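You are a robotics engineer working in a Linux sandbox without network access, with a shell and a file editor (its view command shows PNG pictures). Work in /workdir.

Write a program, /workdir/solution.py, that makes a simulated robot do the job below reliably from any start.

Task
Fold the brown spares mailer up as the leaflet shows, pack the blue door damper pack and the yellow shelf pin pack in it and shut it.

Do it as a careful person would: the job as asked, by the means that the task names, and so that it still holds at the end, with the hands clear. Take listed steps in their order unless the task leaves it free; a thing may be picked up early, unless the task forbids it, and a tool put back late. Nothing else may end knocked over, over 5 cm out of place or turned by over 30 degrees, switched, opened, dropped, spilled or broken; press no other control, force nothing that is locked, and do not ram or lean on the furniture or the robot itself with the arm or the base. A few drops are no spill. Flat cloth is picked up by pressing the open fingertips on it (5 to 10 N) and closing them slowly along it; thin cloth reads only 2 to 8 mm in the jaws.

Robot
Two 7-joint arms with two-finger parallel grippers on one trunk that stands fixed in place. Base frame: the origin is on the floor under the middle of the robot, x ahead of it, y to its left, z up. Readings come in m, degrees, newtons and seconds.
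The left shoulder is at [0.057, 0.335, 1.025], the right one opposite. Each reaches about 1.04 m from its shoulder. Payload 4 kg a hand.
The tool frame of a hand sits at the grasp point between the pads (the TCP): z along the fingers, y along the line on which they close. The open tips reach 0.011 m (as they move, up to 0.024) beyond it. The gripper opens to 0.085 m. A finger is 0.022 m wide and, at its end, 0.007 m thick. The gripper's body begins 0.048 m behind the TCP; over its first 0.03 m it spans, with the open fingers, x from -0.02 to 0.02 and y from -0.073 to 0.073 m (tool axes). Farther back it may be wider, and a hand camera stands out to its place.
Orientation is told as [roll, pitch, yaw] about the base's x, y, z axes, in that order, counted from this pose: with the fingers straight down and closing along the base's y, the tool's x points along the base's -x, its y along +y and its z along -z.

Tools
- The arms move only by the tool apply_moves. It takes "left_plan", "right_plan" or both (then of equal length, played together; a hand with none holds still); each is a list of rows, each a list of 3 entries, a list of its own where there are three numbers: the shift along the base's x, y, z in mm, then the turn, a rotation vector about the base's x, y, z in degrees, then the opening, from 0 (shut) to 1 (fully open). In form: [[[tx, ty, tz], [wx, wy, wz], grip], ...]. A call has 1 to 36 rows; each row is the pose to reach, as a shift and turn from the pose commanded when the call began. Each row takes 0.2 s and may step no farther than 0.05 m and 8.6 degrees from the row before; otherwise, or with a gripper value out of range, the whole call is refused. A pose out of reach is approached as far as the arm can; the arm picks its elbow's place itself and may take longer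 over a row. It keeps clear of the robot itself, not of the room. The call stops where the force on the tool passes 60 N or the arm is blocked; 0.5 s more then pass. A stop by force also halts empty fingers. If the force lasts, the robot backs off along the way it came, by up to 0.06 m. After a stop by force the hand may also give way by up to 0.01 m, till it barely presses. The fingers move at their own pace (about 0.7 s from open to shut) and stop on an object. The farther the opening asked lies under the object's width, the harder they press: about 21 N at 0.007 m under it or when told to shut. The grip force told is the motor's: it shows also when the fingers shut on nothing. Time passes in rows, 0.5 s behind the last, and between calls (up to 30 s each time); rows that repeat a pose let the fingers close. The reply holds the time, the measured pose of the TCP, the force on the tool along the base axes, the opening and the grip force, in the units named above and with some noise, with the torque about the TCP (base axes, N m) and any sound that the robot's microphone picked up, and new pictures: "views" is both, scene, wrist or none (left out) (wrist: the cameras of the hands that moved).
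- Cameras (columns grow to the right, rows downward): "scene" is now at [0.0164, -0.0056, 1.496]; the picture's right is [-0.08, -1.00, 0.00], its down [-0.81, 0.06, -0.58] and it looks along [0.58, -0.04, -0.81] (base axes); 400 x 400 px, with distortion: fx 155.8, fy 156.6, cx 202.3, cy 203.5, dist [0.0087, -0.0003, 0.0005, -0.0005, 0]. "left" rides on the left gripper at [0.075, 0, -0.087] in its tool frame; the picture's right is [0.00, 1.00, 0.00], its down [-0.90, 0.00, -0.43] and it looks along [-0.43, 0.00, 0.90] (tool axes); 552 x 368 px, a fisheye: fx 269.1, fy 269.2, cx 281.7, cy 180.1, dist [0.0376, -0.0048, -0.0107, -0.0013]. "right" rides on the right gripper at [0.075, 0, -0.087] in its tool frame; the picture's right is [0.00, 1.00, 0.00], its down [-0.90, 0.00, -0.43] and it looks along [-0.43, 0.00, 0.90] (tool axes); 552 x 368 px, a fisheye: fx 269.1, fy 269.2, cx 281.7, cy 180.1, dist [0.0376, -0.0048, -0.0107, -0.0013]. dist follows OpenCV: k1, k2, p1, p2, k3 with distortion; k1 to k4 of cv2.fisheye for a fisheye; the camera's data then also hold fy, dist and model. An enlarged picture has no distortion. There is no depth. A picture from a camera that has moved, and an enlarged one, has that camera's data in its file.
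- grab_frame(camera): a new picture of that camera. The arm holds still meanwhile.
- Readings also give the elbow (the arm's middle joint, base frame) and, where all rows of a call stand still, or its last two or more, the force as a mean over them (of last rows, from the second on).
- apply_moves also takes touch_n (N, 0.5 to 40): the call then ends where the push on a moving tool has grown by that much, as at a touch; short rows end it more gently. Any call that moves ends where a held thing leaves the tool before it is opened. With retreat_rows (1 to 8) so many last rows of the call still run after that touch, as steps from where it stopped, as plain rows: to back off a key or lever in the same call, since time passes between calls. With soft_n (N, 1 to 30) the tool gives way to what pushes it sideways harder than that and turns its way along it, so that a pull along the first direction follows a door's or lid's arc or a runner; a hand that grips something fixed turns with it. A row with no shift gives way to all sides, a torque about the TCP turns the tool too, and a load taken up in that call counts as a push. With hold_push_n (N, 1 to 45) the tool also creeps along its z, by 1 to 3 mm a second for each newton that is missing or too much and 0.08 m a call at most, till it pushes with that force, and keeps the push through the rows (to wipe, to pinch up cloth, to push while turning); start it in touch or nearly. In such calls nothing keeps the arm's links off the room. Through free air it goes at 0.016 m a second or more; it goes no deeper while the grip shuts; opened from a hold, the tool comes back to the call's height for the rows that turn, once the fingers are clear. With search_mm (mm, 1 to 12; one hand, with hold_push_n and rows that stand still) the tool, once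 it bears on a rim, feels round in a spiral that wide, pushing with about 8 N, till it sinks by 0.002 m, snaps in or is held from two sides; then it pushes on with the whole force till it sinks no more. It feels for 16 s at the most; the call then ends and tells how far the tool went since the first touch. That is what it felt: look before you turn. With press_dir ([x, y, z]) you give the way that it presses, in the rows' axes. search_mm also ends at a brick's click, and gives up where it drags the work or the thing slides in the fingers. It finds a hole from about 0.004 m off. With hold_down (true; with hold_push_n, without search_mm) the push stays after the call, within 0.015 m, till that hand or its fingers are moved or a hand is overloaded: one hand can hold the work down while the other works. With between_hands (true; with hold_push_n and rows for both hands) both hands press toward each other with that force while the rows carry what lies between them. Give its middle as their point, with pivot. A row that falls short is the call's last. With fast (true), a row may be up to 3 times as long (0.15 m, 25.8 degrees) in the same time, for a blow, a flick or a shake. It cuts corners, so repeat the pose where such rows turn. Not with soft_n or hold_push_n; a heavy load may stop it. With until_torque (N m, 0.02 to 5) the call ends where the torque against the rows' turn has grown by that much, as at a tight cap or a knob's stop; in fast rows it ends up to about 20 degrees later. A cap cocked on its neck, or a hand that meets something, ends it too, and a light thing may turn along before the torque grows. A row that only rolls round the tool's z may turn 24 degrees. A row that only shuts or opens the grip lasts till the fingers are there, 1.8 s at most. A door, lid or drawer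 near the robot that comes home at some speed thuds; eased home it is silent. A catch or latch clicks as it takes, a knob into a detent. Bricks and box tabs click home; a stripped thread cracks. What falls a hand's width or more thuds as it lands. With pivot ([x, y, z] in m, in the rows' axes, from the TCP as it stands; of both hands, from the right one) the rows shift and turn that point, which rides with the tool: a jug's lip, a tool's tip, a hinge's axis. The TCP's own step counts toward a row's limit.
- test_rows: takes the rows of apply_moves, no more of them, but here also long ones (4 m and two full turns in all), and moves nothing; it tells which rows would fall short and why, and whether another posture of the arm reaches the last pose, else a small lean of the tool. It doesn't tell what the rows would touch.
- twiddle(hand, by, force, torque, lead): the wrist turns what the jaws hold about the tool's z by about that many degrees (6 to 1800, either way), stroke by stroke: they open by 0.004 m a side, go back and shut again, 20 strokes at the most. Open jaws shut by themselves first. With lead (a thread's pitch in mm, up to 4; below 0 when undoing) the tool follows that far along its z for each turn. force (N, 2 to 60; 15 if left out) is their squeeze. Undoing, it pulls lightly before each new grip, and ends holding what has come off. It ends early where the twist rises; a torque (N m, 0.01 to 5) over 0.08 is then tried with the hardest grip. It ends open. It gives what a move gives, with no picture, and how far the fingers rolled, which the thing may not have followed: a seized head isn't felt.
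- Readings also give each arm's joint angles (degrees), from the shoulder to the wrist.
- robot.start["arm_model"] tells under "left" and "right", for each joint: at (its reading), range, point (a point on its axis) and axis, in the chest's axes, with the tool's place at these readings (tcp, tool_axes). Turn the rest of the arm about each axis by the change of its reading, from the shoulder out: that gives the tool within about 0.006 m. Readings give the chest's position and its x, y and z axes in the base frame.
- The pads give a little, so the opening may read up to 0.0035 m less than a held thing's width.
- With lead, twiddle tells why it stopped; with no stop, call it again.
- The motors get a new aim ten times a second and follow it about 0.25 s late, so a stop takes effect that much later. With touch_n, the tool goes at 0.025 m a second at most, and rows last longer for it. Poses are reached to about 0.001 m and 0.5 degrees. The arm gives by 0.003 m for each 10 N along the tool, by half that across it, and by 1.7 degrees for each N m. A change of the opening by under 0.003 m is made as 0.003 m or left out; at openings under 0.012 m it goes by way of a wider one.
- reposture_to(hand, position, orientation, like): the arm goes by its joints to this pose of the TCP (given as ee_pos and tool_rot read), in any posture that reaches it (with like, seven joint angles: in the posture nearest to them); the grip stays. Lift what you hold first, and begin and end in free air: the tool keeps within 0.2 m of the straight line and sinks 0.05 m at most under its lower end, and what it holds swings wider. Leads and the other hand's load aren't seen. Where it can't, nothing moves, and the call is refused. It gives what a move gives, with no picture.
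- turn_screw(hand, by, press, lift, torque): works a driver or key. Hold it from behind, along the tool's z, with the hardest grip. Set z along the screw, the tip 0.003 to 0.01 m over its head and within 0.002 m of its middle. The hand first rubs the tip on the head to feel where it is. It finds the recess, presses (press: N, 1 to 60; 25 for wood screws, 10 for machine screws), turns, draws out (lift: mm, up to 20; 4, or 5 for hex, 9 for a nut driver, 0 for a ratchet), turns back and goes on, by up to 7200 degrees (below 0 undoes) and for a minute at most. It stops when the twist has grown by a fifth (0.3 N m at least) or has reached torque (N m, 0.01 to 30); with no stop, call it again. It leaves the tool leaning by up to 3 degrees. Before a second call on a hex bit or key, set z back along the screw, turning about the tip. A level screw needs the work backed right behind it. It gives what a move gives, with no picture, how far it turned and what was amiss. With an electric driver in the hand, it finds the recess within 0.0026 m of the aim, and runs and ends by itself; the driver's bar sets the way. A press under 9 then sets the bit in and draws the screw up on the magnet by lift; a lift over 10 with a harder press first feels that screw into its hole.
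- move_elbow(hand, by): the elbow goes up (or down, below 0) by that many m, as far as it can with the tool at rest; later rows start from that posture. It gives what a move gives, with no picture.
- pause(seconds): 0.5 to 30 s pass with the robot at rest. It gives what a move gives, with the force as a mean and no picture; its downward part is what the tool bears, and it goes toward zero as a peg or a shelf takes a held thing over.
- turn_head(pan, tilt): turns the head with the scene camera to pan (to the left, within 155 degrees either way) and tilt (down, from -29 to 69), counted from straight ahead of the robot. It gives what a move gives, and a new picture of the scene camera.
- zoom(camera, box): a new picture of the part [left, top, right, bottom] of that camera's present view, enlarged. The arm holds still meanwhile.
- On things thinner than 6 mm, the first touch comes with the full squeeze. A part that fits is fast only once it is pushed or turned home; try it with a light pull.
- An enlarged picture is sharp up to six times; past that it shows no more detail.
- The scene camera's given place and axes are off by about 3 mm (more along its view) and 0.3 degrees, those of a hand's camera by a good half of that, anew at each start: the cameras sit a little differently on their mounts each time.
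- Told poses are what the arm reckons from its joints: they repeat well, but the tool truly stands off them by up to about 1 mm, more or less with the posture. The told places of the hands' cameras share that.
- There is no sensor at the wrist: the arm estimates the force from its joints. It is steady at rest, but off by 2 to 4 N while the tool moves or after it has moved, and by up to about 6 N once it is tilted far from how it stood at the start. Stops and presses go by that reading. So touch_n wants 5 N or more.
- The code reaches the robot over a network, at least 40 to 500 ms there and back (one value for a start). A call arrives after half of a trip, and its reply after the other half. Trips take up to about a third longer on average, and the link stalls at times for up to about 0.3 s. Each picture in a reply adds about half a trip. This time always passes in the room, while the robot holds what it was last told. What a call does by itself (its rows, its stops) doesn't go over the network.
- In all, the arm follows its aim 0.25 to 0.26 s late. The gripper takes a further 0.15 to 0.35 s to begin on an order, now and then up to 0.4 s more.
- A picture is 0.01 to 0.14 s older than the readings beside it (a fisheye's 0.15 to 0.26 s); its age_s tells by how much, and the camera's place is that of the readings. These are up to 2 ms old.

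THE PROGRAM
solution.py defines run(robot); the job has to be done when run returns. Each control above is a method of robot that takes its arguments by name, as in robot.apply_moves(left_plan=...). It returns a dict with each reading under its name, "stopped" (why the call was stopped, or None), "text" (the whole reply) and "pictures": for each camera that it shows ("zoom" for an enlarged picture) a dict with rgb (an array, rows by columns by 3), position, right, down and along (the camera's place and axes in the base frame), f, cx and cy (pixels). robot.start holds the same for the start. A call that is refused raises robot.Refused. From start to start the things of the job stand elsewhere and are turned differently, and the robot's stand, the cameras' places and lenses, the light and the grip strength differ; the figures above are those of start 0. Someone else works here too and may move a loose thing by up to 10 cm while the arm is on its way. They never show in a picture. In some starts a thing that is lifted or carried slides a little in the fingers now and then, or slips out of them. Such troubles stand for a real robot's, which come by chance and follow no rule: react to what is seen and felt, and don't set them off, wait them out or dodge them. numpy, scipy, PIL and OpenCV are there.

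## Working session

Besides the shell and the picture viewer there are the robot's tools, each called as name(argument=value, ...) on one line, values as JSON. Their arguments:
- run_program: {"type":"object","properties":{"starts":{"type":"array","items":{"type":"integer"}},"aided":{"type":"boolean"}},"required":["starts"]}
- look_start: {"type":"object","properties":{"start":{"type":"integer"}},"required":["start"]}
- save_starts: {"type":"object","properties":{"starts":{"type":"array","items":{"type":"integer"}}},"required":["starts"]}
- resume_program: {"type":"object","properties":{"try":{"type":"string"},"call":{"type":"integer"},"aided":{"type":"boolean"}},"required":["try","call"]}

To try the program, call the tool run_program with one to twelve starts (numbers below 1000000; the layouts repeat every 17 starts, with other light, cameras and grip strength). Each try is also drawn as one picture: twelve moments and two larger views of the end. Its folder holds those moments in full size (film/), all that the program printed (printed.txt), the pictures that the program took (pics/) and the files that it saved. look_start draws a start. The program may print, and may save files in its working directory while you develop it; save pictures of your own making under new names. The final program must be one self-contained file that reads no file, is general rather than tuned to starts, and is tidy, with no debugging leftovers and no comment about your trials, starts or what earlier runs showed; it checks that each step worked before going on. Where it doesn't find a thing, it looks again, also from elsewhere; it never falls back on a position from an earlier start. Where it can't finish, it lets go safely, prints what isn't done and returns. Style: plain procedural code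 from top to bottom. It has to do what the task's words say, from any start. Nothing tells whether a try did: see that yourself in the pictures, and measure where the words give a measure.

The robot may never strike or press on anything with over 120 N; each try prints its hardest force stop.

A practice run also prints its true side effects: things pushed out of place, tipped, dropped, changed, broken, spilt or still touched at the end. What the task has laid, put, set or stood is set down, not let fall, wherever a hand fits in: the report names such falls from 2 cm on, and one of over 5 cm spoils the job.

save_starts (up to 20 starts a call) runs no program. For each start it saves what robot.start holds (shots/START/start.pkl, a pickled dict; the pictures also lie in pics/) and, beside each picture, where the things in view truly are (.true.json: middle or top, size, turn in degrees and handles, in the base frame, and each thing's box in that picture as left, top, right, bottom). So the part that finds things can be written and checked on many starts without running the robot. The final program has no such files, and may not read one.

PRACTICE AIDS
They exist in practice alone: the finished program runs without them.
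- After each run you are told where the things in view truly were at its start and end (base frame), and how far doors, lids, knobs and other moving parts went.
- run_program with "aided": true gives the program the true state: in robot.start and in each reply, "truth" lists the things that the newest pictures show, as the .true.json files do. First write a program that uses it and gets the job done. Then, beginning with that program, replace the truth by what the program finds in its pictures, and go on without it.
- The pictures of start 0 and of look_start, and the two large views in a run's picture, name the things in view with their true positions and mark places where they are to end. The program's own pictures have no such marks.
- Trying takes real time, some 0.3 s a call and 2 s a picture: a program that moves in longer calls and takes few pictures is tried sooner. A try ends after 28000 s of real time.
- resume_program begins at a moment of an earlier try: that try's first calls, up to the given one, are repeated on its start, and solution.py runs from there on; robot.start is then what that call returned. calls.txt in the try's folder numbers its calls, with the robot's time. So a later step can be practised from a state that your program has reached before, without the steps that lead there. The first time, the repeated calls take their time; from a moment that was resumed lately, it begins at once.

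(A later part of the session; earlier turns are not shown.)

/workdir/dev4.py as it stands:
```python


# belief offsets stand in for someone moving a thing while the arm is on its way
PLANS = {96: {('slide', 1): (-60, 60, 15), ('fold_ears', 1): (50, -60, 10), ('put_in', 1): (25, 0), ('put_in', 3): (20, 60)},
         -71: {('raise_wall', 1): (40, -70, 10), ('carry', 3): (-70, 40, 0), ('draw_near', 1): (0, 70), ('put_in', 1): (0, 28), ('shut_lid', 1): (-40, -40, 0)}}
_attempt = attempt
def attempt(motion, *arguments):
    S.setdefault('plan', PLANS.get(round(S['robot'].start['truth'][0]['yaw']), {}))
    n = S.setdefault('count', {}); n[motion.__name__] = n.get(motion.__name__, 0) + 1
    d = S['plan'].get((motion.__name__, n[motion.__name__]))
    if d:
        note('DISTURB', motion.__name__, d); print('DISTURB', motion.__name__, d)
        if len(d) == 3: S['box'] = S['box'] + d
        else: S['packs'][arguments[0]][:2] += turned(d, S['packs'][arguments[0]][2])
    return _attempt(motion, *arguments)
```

```bash
cd /workdir
grep -E "press_home" runs/040_start38/log.txt | sed -n 3,11p | cut -c1-110; echo; awk '{print $3}' runs/040_start49/log.txt | grep -vE "look|hand_view" | sed 's/\/.*clamp//; s/\/press_home//' | uniq | tr '\n' ' '; echo; grep -E "STOP|reach" runs/040_start49/log.txt | cut -c1-150; echo; grep -E "shut_lid" runs/040_start53/log.txt | cut -c1-130 | tail -7; grep -E "shut_lid" runs/040_start38/log.txt | cut -c1-130 | tail -5; tail -2 runs/040_start53/looks.txt | cut -c1-150; grep -h -oE "lid=[0-9]+/9[0-9]" runs/0{38,39,40}_*/looks.txt | tr '\n' ' '
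```

```text
132 387 roll_side/press_home r[92 30 24] F[1 -2 -1] w10 RWT=81 
133 389 roll_side/press_home r[92 30 23] F[6 -9 31] w10 M=([502,-42,731],-90,0) 
134 392 roll_side/press_home r[90 29 15] F[3 -9 21] w15 RIW=86 RWT=94 
135 394 roll_side/press_home r[90 28 15] F[ 4 -10 25] w15  
136 395 roll_side/press_home r[89 28 15] F[ 5 -11 31] w15  
137 397 roll_side/press_home r[89 28 15] F[ 6 -13 39] w15  
138 398 roll_side/press_home r[89 28 15] F[ 5 -12 42] w15  
139 401 roll_side/press_home r[92 29 18] F[-2 -3 0] w15 RWT=93 M=([502,-42,732],-90,0) 
140 402 roll_side/press_home r[92 30 17] F[-2 -3 1] w30  

survey/survey survey/survey/head_view survey/survey/scan_for_packs/head_view survey/survey survey/survey/calibrate bring/slide raise_wall bring/carry raise_wall bring/carry fold_ears bring/carry fold_ears roll_side bring/carry roll_side fold_wing bring/carry fold_wing bring/carry fold_tuck/steady fold_tuck fold_tuck/unsteady pack_up/draw_near pack_up/put_in pack_up/draw_near pack_up/put_in pack_up/back_off pack_up/draw_near pack_up/put_in shut_lid/steady shut_lid shut_lid/unsteady 
14 47 survey/survey/calibrate r[0 0 3] F[0 -1 2] w0  STOP stopped in row 9 (right hand): the force on the tool changed by as much as was asked; the co
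149 421 roll_side r[77 -25 40] F[1 1 5] w43 RIW=16 RWT=99 STOP stopped in row 3 (right hand): the held thing left the tool; the commanded pose is now 
152 426 roll_side r[82 -24 19] F[0 2 1] w30 RIW=54 STOP stopped in row 3 (right hand): the held thing left the tool; the commanded pose is now the mea
307 847 pack_up/put_in r[176 -66 41] F[0 1 0] w37 y=([651,-32,738],-28,0) STOP stopped in row 14 (right hand): the held thing left the tool; the comma
319 878 pack_up/look l[-40 141 201] F[0 1 1] w13 r[239 -87 207] F[1 1 2] w8  right hand out of reach, approached as far as the arm can: row 3 (row 3: 

300 802 shut_lid/steady l[-95 -23 60] F[-9 8 30] w0 LBE=91 b=([419,-42,741],-83,0) y=([483,-30,741],-89,0) 
301 804 shut_lid r[10 46 200] F[0 1 2] w25 LFE=91 lid=0 TF=50 M=([463,-34,731],1,0) 
302 810 shut_lid r[10 -23 97] F[-1 -4 6] w41 lid=55 RLW=88 TF=111 M=([464,-34,731],1,0) 
303 813 shut_lid r[ 9 -23 70] F[-1 -3 6] w59 lid=70 TF=104 
304 818 shut_lid r[10 -69 52] F[-4 4 30] w86 lid=83 RLW=89 TF=96 M=([465,-36,731],0,0) b=([420,-43,741],-83,0) y=([484,-32,741],-9
305 821 shut_lid r[10 -76 142] F[-1 1 1] w85 BW=91 lid=82 TF=97 M=([466,-38,731],-1,0) b=([421,-45,741],-85,0) y=([485,-35,741],-9
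306 823 shut_lid/unsteady l[-140 90 200] F[0 -1 1] w0 LFE=90 
272 779 shut_lid r[10 -24 99] F[-1 -5 10] w41 lid=55 RLW=88 TF=108 
273 782 shut_lid r[10 -23 68] F[1 -4 3] w59 lid=73 TF=103 y=([453,30,741],91,0) 
274 788 shut_lid r[10 -74 41] F[-3 1 11] w86 FW=89 lid=91 RLW=89 TF=88 M=([434,25,731],0,0) b=([391,30,741],87,0) y=([454,29,741],
275 790 shut_lid r[ 9 -77 144] F[-2 1 1] w85 BW=91 
276 792 shut_lid/unsteady l[-140 89 201] F[-2 -2 1] w0 LFE=90 
308 827s #36 look q0.86 [466 -39 730  -1] err [ 0.3 -0.8 -0.2 -0.2] lid=88/82 tuck=89/97
308 827s real 2016
lid=89/92 lid=92/91 lid=93/91 lid=92/91 lid=89/91 lid=89/91 lid=91/91 lid=92/91 lid=89/91 lid=88/91 lid=92/91 lid=92/91 lid=89/91 lid=91/91 lid=92/91 
```

```bash
cd /workdir && grep -E "put_in" runs/040_start53/log.txt | sed -n 4,9p | cut -c1-150; echo; grep -E "put_in" runs/040_start52/log.txt | grep -B3 -A1 "left the tool" | cut -c1-150
```

```text
268 707 pack_up/put_in r[339 -144 10] F[-2 -1 -1] w45 b=([786,-170,739],-176,0) 
269 713 pack_up/put_in r[235 -111 42] F[0 0 -1] w45 b=([725,-130,786],16,29) 
270 718 pack_up/put_in r[-18 -7 82] F[-1 0 -1] w45 b=([452,-57,814],-89,0) 
271 722 pack_up/put_in r[-18 4 15] F[-1 0 2] w45 lid=-2 M=([470,-33,731],1,0) b=([452,-44,762],-89,28) STOP stopped in row 15 (right hand): the force 
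272 724 pack_up/put_in r[-18 4 15] F[-1 1 1] w54 b=([453,-42,741],-89,0) 
273 725 pack_up/put_in r[-19 -3 52] F[0 0 0] w54  

314 856 pack_up/put_in r[201 -93 6] F[0 1 -2] w69  
315 858 pack_up/put_in r[200 -92 11] F[0 1 -2] w45 y=([682,-69,739],117,0) 
316 864 pack_up/put_in r[173 -92 42] F[-1 1 -2] w45 y=([652,-65,773],-45,16) 
317 867 pack_up/put_in r[72 -42 83] F[0 1 -1] w38 y=([603,-39,738],-89,0) STOP stopped in row 13 (right hand): the held thing left the tool; the comma
333 910 pack_up/put_in r[101 -129 30] F[-1 0 0] w68  
```

```bash
cd /workdir && ls && cat main.py
```

```text
__pycache__
a.txt
aid.py
b.txt
clear.py
const.py
d1.py
d2.py
dev.py
dev2.py
dev3.py
dev4.py
dry.py
e1.py
e10.py
e11.py
e12.py
e13.py
e14.py
e15.py
e2.py
e20.py
e21.py
e22.py
e3.py
e4.py
e5.py
e6.py
e7.py
e8.py
e9.py
film.py
geo.py
lf.py
lg.sh
lib.py
lk.py
main.py
main_031.py
main_036b.py
main_038.py
main_039.py
mk.sh
mk2.sh
model.py
ortho.py
pics
runs
sheet.py
shots
solution.py
start0
steps.py
steps_old.py
t1.py
t2.py
t3.py
t4.py
t5.py
tl.py
und.py
vision.py
vt.py
vt2.py
vt3.py
xlib.py


def frame(turn=0, side=1):
    """Gives a maker of poses in the mailer's frame, turned by turn and, for side=-1, mirrored end for end."""
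    x, y, yaw = S["box"] + [0, 0, turn]

    def at(hand, tip, camera, grip, lean=(0, 0)):
        spin = YAWS[hand] + wrapped(yaw + (camera if side > 0 else 180 - camera) - 180 - YAWS[hand])
        return pose(turned(np.multiply(tip, [side, 1, 1]), yaw) + [x, y, S["table"]], spin, grip,
                    turned(np.multiply(lean, [side, 1]), yaw))
    return at


def corner(point, lean, across):
    """Where the middle of the fingertips is when a point so far across from it, in the lean's plane, is at point."""
    return np.array(point, float) - across * np.array([np.cos(np.radians(lean)), 0, -np.sin(np.radians(lean))])


def under_panel(crease, angle, radius, y):
    a = np.radians(angle)
    return [crease + radius * np.cos(a) + 1.5 * np.sin(a), y, 1.5 + radius * np.sin(a) - 1.5 * np.cos(a)]


def raised(p, height):
    return np.array([*p[:2], max(p[2], S["table"] + height), *p[3:]])


def drawn_back(p, distance):
    return np.array([*(p[:3] - distance * tool_of(p)[1][:, 2]), *p[3:]])


def within(place, shoulder, reach):
    way = place - shoulder[:2]
    return shoulder[:2] + way * min(1, reach / np.linalg.norm(way))


def parked(like=None):
    like = S["aim"]["left"] if like is None else like
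    y = S["edge"] + 360
    return pose([LEFT_SHOULDER[0] + np.sqrt(max(410 ** 2 - (y - LEFT_SHOULDER[1]) ** 2, 300 ** 2)), y, S["table"] + 200], like[5], like[6])


def hand_view():
    S["aim"] = {hand: measured(hand) for hand in HANDS}
    camera = S["robot"].start["pictures"]["right"]
    half = 0.52 * camera["f"]
    shot = call("zoom", camera="right", box=[round(camera["cx"] - half), 0, round(camera["cx"] + half), round(2 * half)])
    view = as_view(shot["pictures"]["zoom"], S["offset"])
    hide_fingers(view, S["aim"]["right"], width("right"))
    return view


def head_view(target, angle):
    """Turns the head to the target and enlarges what lies within this angle of it."""
    way = target - np.array(S["robot"].start["pictures"]["scene"]["position"]) * 1000
    tilt = np.clip(heading([np.hypot(*way[:2]), -way[2]]), 0, 68)
    camera = call("turn_head", pan=float(heading(way)), tilt=float(tilt))["pictures"]["scene"]
    half = camera["f"] * np.tan(np.radians(angle))
    middle = project(as_view(camera), target)
    return as_view(call("zoom", camera="scene", box=np.round([*(middle - half), *(middle + half)]).astype(int).tolist())["pictures"]["zoom"])


def clear_view():
    """Takes the right hand out of the head's sight of the bench."""
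    right = S["aim"]["right"]
    move(right=[raised(right, HIGH), pose([400, S["edge"] - 230, S["table"] + HIGH + 60], right[5], 0)])


def unwind():
    """Takes a right arm whose wrist or shoulder has flipped over back to its usual posture, beside the bench."""
    place = np.array([450, S["edge"] - 150, S["table"] + HIGH + 100]) / 1000
    call("reposture_to", hand="right", position=place.tolist(), orientation=[0, 0, YAWS["right"]], like=[0, 30, -10, 85, 5, 75, 0])
    S["aim"]["right"][5] = YAWS["right"]
    S["aim"]["right"] = measured("right")


def sighted(yaw, doubtful=(), rising=False):
    """Holds the right hand's camera over the mailer; gives the fit's quality, the mailer's place, its bends and the picture."""
    left, right = S["aim"]["left"], S["aim"]["right"]
    above = pose([*within(S["box"][:2] + turned([0, -20], S["box"][2]), SHOULDER, 645), S["table"] + HIGH], np.clip(yaw, -315, 25), 0)
    move(left=[raised(left, 110), raised(parked(), left[2] - S["table"]), parked()], right=[raised(right, HIGH), above], careful=True)
    joints = S["reply"]["right_joint angles"]
    if joints[5] < 0 or joints[1] < -20:
        unwind()
        move(right=[above], careful=True)
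    view = hand_view()
    score, spot, bends = fitted(view, np.insert(S["box"], 2, S["table"]), S["bends"], doubtful, rising)
    return quality(view, score, spot, bends), spot, bends, view


def look(doubtful=()):
    """Measures where the mailer lies and how it is folded; looks again, from elsewhere, until the picture bears that out."""
    for swing in (0, 0, 30, -30, 0):
        standing = S["bends"].get("back", 0) > 45
        yaw = YAWS["right"] + wrapped(S["box"][2] - 270 - YAWS["right"]) if standing else S["aim"]["right"][5]
        fit, spot, bends, S["view"] = sighted(yaw + swing, doubtful)
        place = np.delete(spot, 2)
        centred = np.all(np.abs(place - S["box"]) < [45, 45, 25])
        if fit > 0.3:
            S["box"] = place
        else:
            clear_view()
            view = head_view(np.array([*S["box"][:2], S["table"]]), 25)
            S["box"] = np.delete(searched(view, S["bends"], [S["table"]])[1], 2)
        if fit > 0.45 and centred:
            S["bends"] = bends
            return
        if fit <= 0.45 and standing and ["lid"] not in doubtful:
            doubtful = [["lid"], *doubtful]
    raise Unfinished("the mailer is not seen clearly")


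def scan_for_packs(colours):
    """Finds these packs roughly with the head's camera."""
    for x, y, angle in ((800, 240, 19), (650, 240, 30), (850, 120, 16), (850, 360, 16)):
        view = head_view(np.array([x, S["edge"] + y, S["table"]]), angle)
        found = {colour: seen_pack(view, colour, S["table"]) for colour in colours}
        S["packs"].update({colour: pack for colour, (misfit, pack) in found.items() if misfit < 6.5})
        colours = [colour for colour, (misfit, _) in found.items() if misfit >= 6.5]
        if not colours:
            return
    raise Unfinished(f"the {colours[0]} pack is not found")


def calibrate():
    """Feels the bench's height and finds how the hand's camera sits, from two opposite views of the flat blank."""
    for _ in range(4):
        spots = []
        for yaw in (0, -180):
            fit, spot, _, view = sighted(yaw, rising=True)
            if fit > 0.45:
                spots.append(spot)
                S.update(box=np.delete(spot, 2), table=spot[2])
        if len(spots) == 2 and np.linalg.norm((spots[1] - spots[0])[:3]) < 14:
            break
    else:
        raise Unfinished("the blank is not seen clearly")
    middle = np.mean(spots, axis=0)
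    move(right=[pose([*middle[:2], middle[2] + 20], -180, 0)])
    if move(right=[pose([*middle[:2], middle[2] - 14], -180, 0)], step=3, careful=True, touch_n=6):
        raise Unfinished("the bench is not felt under the blank")
    S["table"] = S["aim"]["right"][2] - 3
    S["offset"] = view["axes"] @ ([*middle[:2], S["table"]] - np.array([*spots[1][:2], middle[2]]))


def survey():
    """Lifts the hands out of the way and finds the blank, the bench's right edge and the packs."""
    paths = {}
    for hand, y, yaw in (("left", 350, 180), ("right", -350, -60)):
        top = shifted(hand, (0, 0, max(1170 - S["aim"][hand][2], 0)))
        paths[hand] = [top, pose([440, y, 1170], yaw, 0)]
    move(**paths, careful=True)
    for x, y in ((600, 30), (600, -200), (600, 250), (450, 0)):
        view = head_view(np.array([x, y, 750]), 31)
        score, spot = searched(view, {}, range(650, 851, 50))
        if quality(view, score, spot, {}) > 0.6 and right_edge(view, spot) is not None:
            break
    else:
        raise Unfinished("the blank is not found")
    S.update(box=np.delete(spot, 2), table=spot[2], edge=right_edge(view, spot))
    scan_for_packs(["blue", "yellow"])
    S["ahead"] = np.clip(min(pack_corners(pack, 0)[:, 0].min() for pack in S["packs"].values()) - 235, 425, 545)
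    move(left=[raised(parked(), 1170 - S["table"]), parked()])
    calibrate()
    S["edge"] = right_edge(view, np.array([*spot[:2], S["table"], spot[3]])) or S["edge"]
    look()


def clear_x(x, yaws):
    """The nearest to x at which the mailer can pass through these yaws clear of the robot and, if there is room, of the packs."""
    corners = np.vstack([outline[:, :2] for outline in shape(S["bends"]).values()])
    reach = [turned(point, yaw)[0] for point in corners for yaw in yaws]
    return max(min(x, S["ahead"] + 222 - max(reach)), NEAREST - min(reach))


def leaflet_gap(place):
    """How far the left upper arm passes from the leaflet's near top corner while the fingers stand upright at this place."""
    way = place - LEFT_SHOULDER[:2]
    reach = np.linalg.norm(way)
    rise = np.arccos(min((UPPER_ARM ** 2 + reach ** 2 - FOREARM ** 2) / (2 * UPPER_ARM * reach), 1))
    return np.linalg.norm(np.cross([330, S["edge"] + 608, S["table"] + 398] - LEFT_SHOULDER, turned([np.cos(rise), 0, np.sin(rise)], heading(way))))


def slide(goal):
    """Presses two fingertips on the flat blank and takes it a stroke toward goal, turning it clear of the robot and the packs."""
    box = S["box"].copy()
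    error = wrapped(box[2] - goal[2])
    if abs(error) > 12 or abs(box[1] - goal[1]) > 40:
        rest = error - np.clip(error, -44, 44)
        yaws = goal[2] + np.linspace(error, rest, 4)
        goal = np.array([clear_x(goal[0], yaws), goal[1] + min(abs(rest) * 3, 110), goal[2] + rest])
        if box[0] > clear_x(np.inf, yaws) + 15:
            goal[1:] = box[1:]
    change = np.array([*(goal[:2] - box[:2]), wrapped(goal[2] - box[2])]) * 1.25
    change /= max(1, abs(change[2]) / 55, np.hypot(*change[:2]) / 110)

    def place(spot, t):
        return box[:2] + change[:2] * t + turned(spot, box[2] + change[2] * t)

    def merit(pair):
        left, right = (np.array([place(spot, t) for t in (0, 0.5, 1)]) for spot in pair)
        both = np.vstack([left, right])
        outside = max(S["edge"] + 25 - both[:, 1].min(), S["ahead"] - 150 - both[:, 0].min(),
                      np.linalg.norm(right - SHOULDER[:2], axis=1).max() - 730,
                      np.linalg.norm(left - LEFT_SHOULDER[:2], axis=1).max() - 690, both[:, 1].max() - S["edge"] - 350,
                      4 * (125 - min(map(leaflet_gap, left))), 0)
        apart = np.linalg.norm(np.subtract(*pair))
        return min((left - right)[:, 1].min(), 160) + min(apart, 260) - 5 * outside - 5 * max(200 - apart, 0)

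    pair = max(permutations(SPOTS, 2), key=merit)

    def left(t, z):
        return pose([*place(pair[0], t), S["table"] + z], 180, 0)

    def right(t, z):
        return pose([*place(pair[1], t), S["table"] + z + 3], -180, 0, (0, -20))

    move(left=[parked(left(0, 0)), left(0, 90), left(0, 14)], right=[right(0, 160), right(0, 90), right(0, 14)])
    move(left=[left(0, -2)], right=[right(0, -2)], step=5)
    parts = (0.25, 0.5, 0.75, 1)
    move(left=[left(t, -2) for t in parts], right=[right(t, -2) for t in parts], step=15)
    move(left=[left(1, 30)], right=[right(1, 30)], step=16)
    S["box"] = box + 0.7 * change


def raise_wall(wall):
    """Lifts the overhanging front or back wall from below and presses it far over, so that it stays upright."""
    at = frame(-90 if wall == "front" else 90)

    def finger(x, z, lean=30):
        return at("right", corner([x, -20, z], lean, -11), 0, 1, (lean, 0))

    def push(angle, radius=48, lean=30):
        return finger(*under_panel(56.4, angle, radius, 0)[::2], lean)

    def on_floor(z, x=-15):
        return at("left", corner([x, -20, z], -15, -11), 180, 1, (-15, 0))

    def on_flap(z):
        return at("left", [0, -158, z + 3.8], -90, 1, (0, -20))

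    if wall == "front":
        move(left=[parked(on_floor(0)), on_floor(80), on_floor(12)],
             right=[finger(150, 200), finger(150, 80), finger(135, -18)])
        move(left=[on_floor(-11)], right=[finger(105, -18)], step=6)
        move(right=[push(a) for a in (*range(0, 106, 15), 85, 65, 45, 30)], step=25)
        move(left=[on_floor(20), on_floor(60, -40), at("left", [-60, -120, 60], -90, 1, (0, -20)), on_flap(40), on_flap(12)])
        move(left=[on_flap(-13)], step=12)
        way = [push(a, 50) for a in range(45, 101, 15)]
    else:
        move(left=[parked(on_flap(0)), at("left", [-150, -100, 170], -90, 1), on_flap(100), on_flap(12)],
             right=[finger(200, 200), finger(310, 60), finger(305, -28)])
        move(left=[on_flap(-13)], right=[finger(264, -28)], step=12)
        way = [push(a, 207) for a in range(0, 101, 10)] + [push(98, 150), push(96, 90), push(96, 50)]
    move(right=way + [push(110, 50), push(122, 52, 20), push(132, 52, 10)], step=25)
    move(right=[push(a, 55, 5) for a in range(140, 171, 10)], step=6)
    for angle in range(175, 191, 5):
        move(right=[push(angle, 55, 5)], step=6)
        if force("right")[2] > 40:
            break
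    call("pause", seconds=6)
    move(right=[push(150, 52, 10), push(130, 50, 15), push(110, 50), push(90, 50), push(70, 50), finger(130, 50)])
    move(left=[on_flap(20), on_flap(110)], right=[finger(150, 100, 20), finger(190, HIGH, 0)])
    S["bends"].update({wall: 97, (wall + " ear", 1): -45, (wall + " ear", -1): -45})
    if wall == "back":
        S["bends"].update(front=84, lid=-4)


def carry(goal):
    """Pinches the front wall and slides the mailer to goal."""
    box = S["box"].copy()
    turn = wrapped(goal[2] - box[2])
    lid_flat = S["bends"].get("back", 0) < 45
    turns = [turn] if abs(turn) < 150 else [turn % 360] if lid_flat else [turn, turn - 360 * np.sign(turn)]
    yaw, turn = min(((box[2] % 180 - k, t) for t in turns for k in (0, 180, 360)),
                    key=lambda o: max(abs(o[0] + 150), abs(o[0] + o[1] + 150)))
    count = int(abs(turn) / 16) + 1
    way = np.linspace(box, [*goal[:2], box[2] + turn], count + 1)
    way = [np.array([clear_x(x, [angle - 8, angle + 8]), y, angle]) for x, y, angle in way if count > 1] + [way[-1]]

    def grasp(b, z, grip):
        return pose([*(b[:2] + turned([0, -56.4], b[2])), S["table"] + z], yaw + b[2] - box[2], grip)

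    move(right=[grasp(box, HIGH, 0.55), grasp(box, 24, 0.55)])
    move(right=[grasp(box, 24, 0)], rest=4)
    if not 0.8 < width("right") < 7:
        raise Trouble("the right hand missed the front wall")
    move(right=[grasp(b, 25, 0) for b in way], step=25, careful=True)
    hand = S["aim"]["right"]
    reached = box[2] + hand[5] - yaw
    S["box"] = np.array([*(hand[:2] + turned([0, 56.4], reached)), wrapped(reached)])
    S["bends"]["front"] = 90
    move(right=[grasp([*S["box"][:2], reached], 24, 0.55)], rest=3)


def is_folded(crease):
    low, high = CREASE_LIMITS[kind(crease)][2:]
    return low <= S["bends"].get(crease, 0) <= high


def clamping(side, z, grip):
    return frame(0, side)("left", [-46 - 0.14 * z, -56.4, z], 180, grip, (-8, 0))
< truncated lines 371-481 >
...t") < 7:
        raise Trouble("the left hand missed the lid")
    move(left=[hold(146, 0)], step=5)
    move(right=[finger(*p) for p in ((119, 72), (117, 52), (106, 37), (90, 26), (78, 18), (67, 18), (56, 27), (52, 39))],
         step=12, rest=2)
    move(right=[finger(56, 25), finger(69, 10), finger(90, -15), finger(190, -30)], step=20)
    move(left=[hold(156, 0.5)], rest=3)
    move(left=[hold(270, 0.5), aside])
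    S["bends"]["wing", side] = 91


def steadying(z):
    return frame()("left", [-97 - 0.3 * (z - 60), -22, z], 180, 0, (-17, 0))


def steady(right):
    """The left fingertips press on the near side wall while the right hand goes its way."""
    aside = frame()("left", [-140, 90, 200], 180, 0)
    move(left=[parked(aside), aside, steadying(130), steadying(70)], right=[right])
    move(left=[steadying(46)], step=6)


def unsteady():
    move(left=[steadying(130), frame()("left", [-140, 90, 200], 180, 0)])


def fold_tuck():
    """Pinches the tuck flap and bends it square; it springs half way back and so will bear on the front wall."""
    at = frame()

    def pinch(angle, radius, grip, back=0):
        a = np.radians(angle)
        return at("right", [40, 58 + back - radius * np.sin(a), 170 + radius * np.cos(a)], 0, grip, (0, -angle))

    steady(at("right", [70, 0, HIGH], 0, 0.5))
    move(right=[pinch(0, 80, 0.5), pinch(0, 14, 0.5)])
    move(right=[pinch(0, 14, 0)], rest=4)
    if not 0.8 < width("right") < 7:
        raise Trouble("the right hand missed the tuck flap")
    move(right=[pinch(a, 14, 0, a / 6) for a in range(10, 91, 10)], turn=6, rest=3)
    move(right=[pinch(a, 14, 0, (a - 50) / 3) for a in (70, 50)], turn=6)
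    move(right=[pinch(50, 14, 0.4)], rest=3)
    move(right=[pinch(50, 80, 0.4)])
    unsteady()
    S["bends"]["tuck"] = 50


def stretch(p):
    """How far the right wrist is from its shoulder in this pose."""
    place, axes = tool_of(p)
    return np.linalg.norm(place - HAND * axes[:, 2] - SHOULDER)


def room(points, radii, colour):
    """The least gap between these balls and the mailer, the leaflet's shelf, its far leg or the other pack."""
    blocks = [(S["box"], (0, 0, 30), (95, 58, 30)), (S["box"], (0, 32, 135), (85, 30, 75)),
              ((0, S["edge"], 0), (700, 548, 125), (700, 100, 30)), ((0, S["edge"], 0), (980, 556, 50), (100, 100, 50))]
    blocks += [(pack, (0, 0, 0), PACK * [0.5, 0.5, 1]) for other, pack in S["packs"].items() if other != colour]
    gaps = []
    for place, middle, half in blocks:
        local = (points - [*place[:2], S["table"]]) @ cv2.Rodrigues(np.radians([0, 0, place[2]]))[0] - middle
        gaps.append((np.linalg.norm(np.maximum(np.abs(local) - half, 0), axis=1) - radii).min())
    return min(gaps)


def hand_room(p, colour):
    place, axes = tool_of(p)
    half = p[6] * 42.5
    balls = np.array([(0, s * (half + y), z, r) for s in (1, -1) for y, z, r in ((5, 10, 11), (12, -32, 22))]
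                     + [(0, 0, -75, 42), (0, 0, -130, 48), (0, 0, -190, 48), (72, 0, -85, 30), (-40, 0, -85, 25)])
    return room(place + balls[:, :3] @ axes.T, balls[:, 3], colour)


def astride_pack(pack, way, z, gap):
    """The pose that takes a pack across its width, leaning along its length toward way."""
    middle = heading(pack[:2] - SHOULDER[:2]) - 160
    return pose([*pack[:2], S["table"] + z], middle + wrapped(way - 180 - middle), (pack[3] + gap) / 85, turned([18, 0], way))


def best_grasp(colour, pack):
    """What the better of the two grasps of a pack lacks in reach or room, and the way that it leans."""
    def lack(way):
        poses = [astride_pack(pack, way, z, 22) for z in (7, 70)]
        return max(stretch(poses[0]) - STRETCH, 5 - min(hand_room(p, colour) for p in poses))

    return min((lack(way), way) for way in (pack[2], pack[2] + 180))


def look_for(colour):
    """Points the right hand at the place where this pack was last seen and measures it; failing that, the head looks."""
    for trial in range(4):
        way = S["packs"][colour][:2] - SHOULDER[:2]
        away, distance = heading(way), np.linalg.norm(way)
        beyond = max(distance - 680, 0)
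        lean = heading([HIGH, 0.6 * beyond])
        place = SHOULDER[:2] + turned([min(distance - 20, 640) + 0.4 * beyond, 0], away)
        move(right=[raised(S["aim"]["right"], HIGH - 20), pose([*place, S["table"] + HIGH - 20], away - 180 + 25 * (trial == 2), 0.8, turned([-lean, 0], away))])
        view = hand_view()
        found = {name: seen_pack(view, name, S["table"]) for name in S["packs"]}
        before = S["packs"][colour]
        S["packs"].update({name: pack for name, (misfit, pack) in found.items() if misfit < 2.6})
        if found[colour][0] >= 2.6:
            clear_view()
            scan_for_packs([colour])
        elif np.linalg.norm(S["packs"][colour][:2] - before[:2]) < 90:
            return
    raise Unfinished(f"the {colour} pack is not seen clearly")


def best_drag(colour):
    """The poses, fingertips on the pack, that take it the freest way to a place where it can be grasped."""
    pack = S["packs"][colour]
    top = S["table"] + PACK[1] + PACK[2] - pack[3]
    away = heading(pack[:2] - SHOULDER[:2])

    def crowding(places):
        return max(60 - room(np.column_stack([places, np.full(len(places), S["table"] + 8)]), 0, colour), 0)

    def unfitness(end):
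        return max(best_grasp(colour, [*end, *pack[2:]])[0], -25) + crowding([end]) + 0.02 * np.linalg.norm(end - pack[:2])

    def drag(end, bulge, lean, swing, spin):
        via = [max((pack[0] + end[0]) / 2, pack[0] + bulge), (pack[1] + 2 * end[1]) / 3]
        places = np.vstack([np.linspace(pack[:2], via, 5), np.linspace(via, end, 4)[1:]])
        leans = np.linspace(lean, min(lean, 16), len(places))
        poses = [pose([*place, top + 11 * np.sin(np.radians(a))], away + swing + spin - 180, 0.1, turned([-a, 0], away + swing))
                 for place, a in zip(places, leans)]
        stretches = np.array([stretch(p) for p in poses])
        straight_wrist = max((leans - np.maximum(0.2 * stretches - 92, 20)).max(), 0)
        cost = (unfit[end] + 0.5 * crowding(places[2:]) + 3 * max(stretches.max() - 712, 0) + 0.7 * straight_wrist
                + 3 * max(18 - min(hand_room(p, colour) for p in poses), 0) + 0.05 * (lean + swing - spin))
        return cost, poses

    unfit = {end: unfitness(end) for end in product(S["box"][0] + np.arange(100, 320, 20), S["edge"] + np.arange(70, 330, 20))}
    holds = [(lean, swing, spin) for lean, swing, spin in product(range(0, 57, 8), (0, 25), (0, -60)) if lean < 45 or not spin]
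    return min((drag(end, bulge, *hold) for end in sorted(unfit, key=unfit.get)[:24:3] for bulge in (-300, 0, 60) for hold in holds),
               key=lambda d: d[0])[1]


def draw_near(colour):
    """Presses the fingertips on a pack that cannot be taken where it lies and drags it to a better place."""
    poses = best_drag(colour)

    def lifted(p, by):
        return p + [0, 0, by, 0, 0, 0, 0]

    move(right=[raised(drawn_back(poses[0], 60), 160), drawn_back(lifted(poses[0], 10), 60), lifted(poses[0], 10)], step=30)
    move(right=[lifted(poses[0], -9)], step=4, rest=2)
    move(right=[lifted(p, -9) for p in poses[1:]], step=14)
    S["packs"][colour][:2] = poses[-1][:2]
    move(right=[lifted(poses[-1], 15), drawn_back(lifted(poses[-1], 15), 60)], step=20)


def put_in(colour, x):
    """Takes the pack and sets it down in the mailer; the first one is pushed on toward the near end."""
    at = frame()
    pack = S["packs"][colour]
    across, lean = pack[3], best_grasp(colour, pack)[1]

    def outside(z, gap=-9):
        return astride_pack(pack, lean, z, gap)

    def inside(x, z, gap=-9):
        return at("right", [x, 4 - 0.15 * (z - 10), z], -90, (across + gap) / 85, (0, -18))

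    def holding():
        return abs(width("right") - across + 1) < 4.5

    approach = [outside(z, 22) for z in (HIGH - 20, 180, 120, 70, 30)]
    move(right=[p for p in approach[:3] if stretch(p) < STRETCH] + approach[3:], step=35)
    if not move(right=[outside(6, 22)], step=5, careful=True, touch_n=10):
        raise Trouble("a finger came down on something")
    move(right=[outside(6)], rest=4)
    way = [outside(42)] + [at("right", p, -90, (across - 9) / 85, (0, -18)) for p in ((165, -90, 42), (165, -90, 82), (60, -35, 82))]
    if holding() and move(right=way + [inside(x, 82)], step=30, turn=7, careful=True):
        move(right=[inside(x, 8.5)], step=5, careful=True, touch_n=9)
    if not holding():
        raise Trouble(f"the {colour} pack is not in the fingers")
    if S["aim"]["right"][2] > S["table"] + 32:
        move(right=[raised(S["aim"]["right"], 82)] + way[::-1], step=30, turn=7, careful=True)
        move(right=[outside(6)], step=5, careful=True, touch_n=9)
        raise Trouble(f"the {colour} pack met the mailer's rim and is put back")
    move(right=[shifted("right", grip=(across + 8) / 85)], rest=3)
    move(right=[inside(x, 52, 8)], step=15)
    if x < 0:
        move(right=[inside(0, 52, -across), inside(28, 52, -across)], rest=1)
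        move(right=[inside(28, 10, -across), inside(-17, 10, -across), inside(-5, 12, -across)], step=10, careful=True)
    move(right=[inside(0, 70, 0), at("right", [0, -50, 110], -90, 0.55, (0, -18)), at("right", [0, -60, HIGH], -90, 0.55)])


def is_packed(colour):
    """Whether the last look shows this pack lying within the mailer's walls."""
    misfit, pack = min((seen_pack(S["view"], colour, S["table"] + z) for z in (3, 3 + PACK[2])), key=lambda found: found[0])
    if misfit < 4:
        S["packs"][colour] = pack
    return misfit < 4 and np.all(np.abs(turned(pack[:2] - S["box"][:2], -S["box"][2])) < [75, 35])


def shut_lid():
    """With the jaws astride its crease, steers the tuck flap in behind the front wall, then presses the lid home."""
    at = frame()

    def astride(lid, tuck, lean, radius=30):
        a, t = np.radians(lid), np.radians(lid + tuck)
        reach = (109.5 * np.array([-np.sin(a), np.cos(a)]) + radius * np.array([-np.sin(t), np.cos(t)])
                 + 1.5 * np.array([np.cos(t), np.sin(t)]))
        outward, across = np.array([np.cos(a), np.sin(a)]), turned([1, 0], lean)
        gap = (1.5 - reach @ outward) / (across @ outward)
        return at("right", [10, *([56.4, 60.6] + reach + across * gap / 2)], 0, gap / 85, (0, -lean))

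    def on_lid(y, z, gap=85, lean=10):
        return at("right", [10, *([y, z] - turned([gap / 2, 0], lean))], 0, gap / 85, (0, -lean))

    stages = [k for k in ((0, 90, 0, 36), (10, 100, 0, 36), (20, 100, 0, 36), (30, 100, 3, 34), (40, 100, 6, 32), (50, 106, 10, 30), (56, 113, 12, 30))
              if k[0] > min(S["bends"]["lid"], 55) - 6]
    lid, tuck, lean, radius = stages[0]
    squeeze = [astride(lid, t, lean, radius) for t in np.linspace(S["bends"]["tuck"] - 5, tuck, 4)]
    steady(at("right", [70, 0, HIGH], 0, 0.5))
    move(right=[raised(squeeze[0], 235), squeeze[0]], step=20)
    move(right=squeeze[1:] + [astride(*k) for k in stages[1:]], step=6, rest=2)
    move(right=[astride(62, 113, 15), astride(68, 113, 15), astride(73, 109, 15)], step=4, rest=1)
    move(right=[on_lid(0, 76, 60, 15), on_lid(-3, 72, 80), on_lid(-15, 70), on_lid(-30, 68), on_lid(-35, 62), on_lid(-35, 51)], step=4, rest=5)
    move(right=[on_lid(-35, 70), on_lid(-35, 150)], step=20)
    unsteady()
    S["bends"].update(lid=90, tuck=90)


def back_off():
    """Opens both hands a little, draws them back along their fingers and lifts them."""
    S["aim"] = {hand: measured(hand) for hand in HANDS}
    move(**{hand: [shifted(hand, grip=min(width(hand) / 85 + 0.15, 1))] for hand in HANDS}, rest=3, careful=True)
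    move(**{hand: [drawn_back(S["aim"][hand], 70)] for hand in HANDS}, step=20, careful=True)
    paths = {}
    for hand, shoulder in zip(HANDS, (LEFT_SHOULDER, SHOULDER)):
        now = S["aim"][hand]
        paths[hand] = [pose([*within(now[:2], shoulder, 600), S["table"] + HIGH], *now[5:])]
    move(**paths, step=30, careful=True)


def attempt(motion, *arguments):
    try:
        return motion(*arguments)
    except (Trouble, S["robot"].Refused) as trouble:
        print("Backing off:", trouble)
        back_off()


def bring(yaw, margin, span):
    """Moves the mailer until it stands turned by yaw, so far inside the bench's right edge and as far ahead in span as the packs allow."""
    goal = np.array([np.interp(S["ahead"], (445, 545), span), S["edge"] + margin, yaw])
    for _ in range(14):
        if np.all(np.abs([*(S["box"] - goal)[:2], wrapped(S["box"][2] - yaw)]) < [16, 12, 6]):
            return
        attempt(carry if is_folded("front") else slide, goal)
        look()
    raise Unfinished("the mailer does not follow the hands")


def fold(station, motion, arguments, creases):
    """Brings the mailer to its station and works on these creases until a look shows them folded."""
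    for _ in range(3):
        bring(*station)
        failed = attempt(motion, *arguments) is False
        look(creases)
        if not failed and all(is_folded(crease) for group in creases for crease in group):
            return
    raise Unfinished("the card does not stay folded")


def pack_up(colour, x):
    for _ in range(9):
        bring(*PACKING)
        look_for(colour)
        if best_grasp(colour, S["packs"][colour])[0] > 0:
            attempt(draw_near, colour)
        else:
            attempt(put_in, colour, x)
        look()
        if is_packed(colour):
            return
    raise Unfinished(f"the {colour} pack does not get into the mailer")


def steps():
    """The job in the leaflet's order."""
    ends = {-1: "left", 1: "right"}
    yield "finding the things", survey, ()
    yield "the front wall", fold, ((0, 64, (475, 535)), raise_wall, ["front"], [["front"]])
    yield "the back wall", fold, ((180, 92, (480, 545)), raise_wall, ["back"], [["back"]])
    for s in (-1, 1):
        yield f"the {ends[s]} ears", fold, ((-90 * s, 150, (500, 500)), fold_ears, [s], [[("front ear", s)], [("back ear", s)]])
    for s in (1, -1):
        yield f"the {ends[s]} side wall", fold, ((-90 * s, 150, (500, 500)), roll_side, [s], [[("outer", s), ("top", s), ("inner", s)]])
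    for s in (-1, 1):
        yield f"the {ends[s]} lid wing", fold, ((-90 * s, 150, (500, 500)), fold_wing, [s], [[("wing", s)]])
    yield "the tuck flap", fold, (PACKING, fold_tuck, [], [["tuck"]])
    yield "packing the blue pack", pack_up, ("blue", -18)
    yield "packing the yellow pack", pack_up, ("yellow", 19)
    yield "shutting the lid", fold, (PACKING, shut_lid, [], [["lid"]])


def run(robot):
    begin(robot)
    todo = list(steps())
    try:
        while todo:
            _, step, arguments = todo[0]
            step(*arguments)
            todo.pop(0)
        print("The mailer is folded, packed and shut.")
    except (Unfinished, Trouble, robot.Refused) as reason:
        if "table" in S:
            back_off()
        print(f"Stopped: {reason}. Not done:", ", ".join(name for name, _, _ in todo))
```

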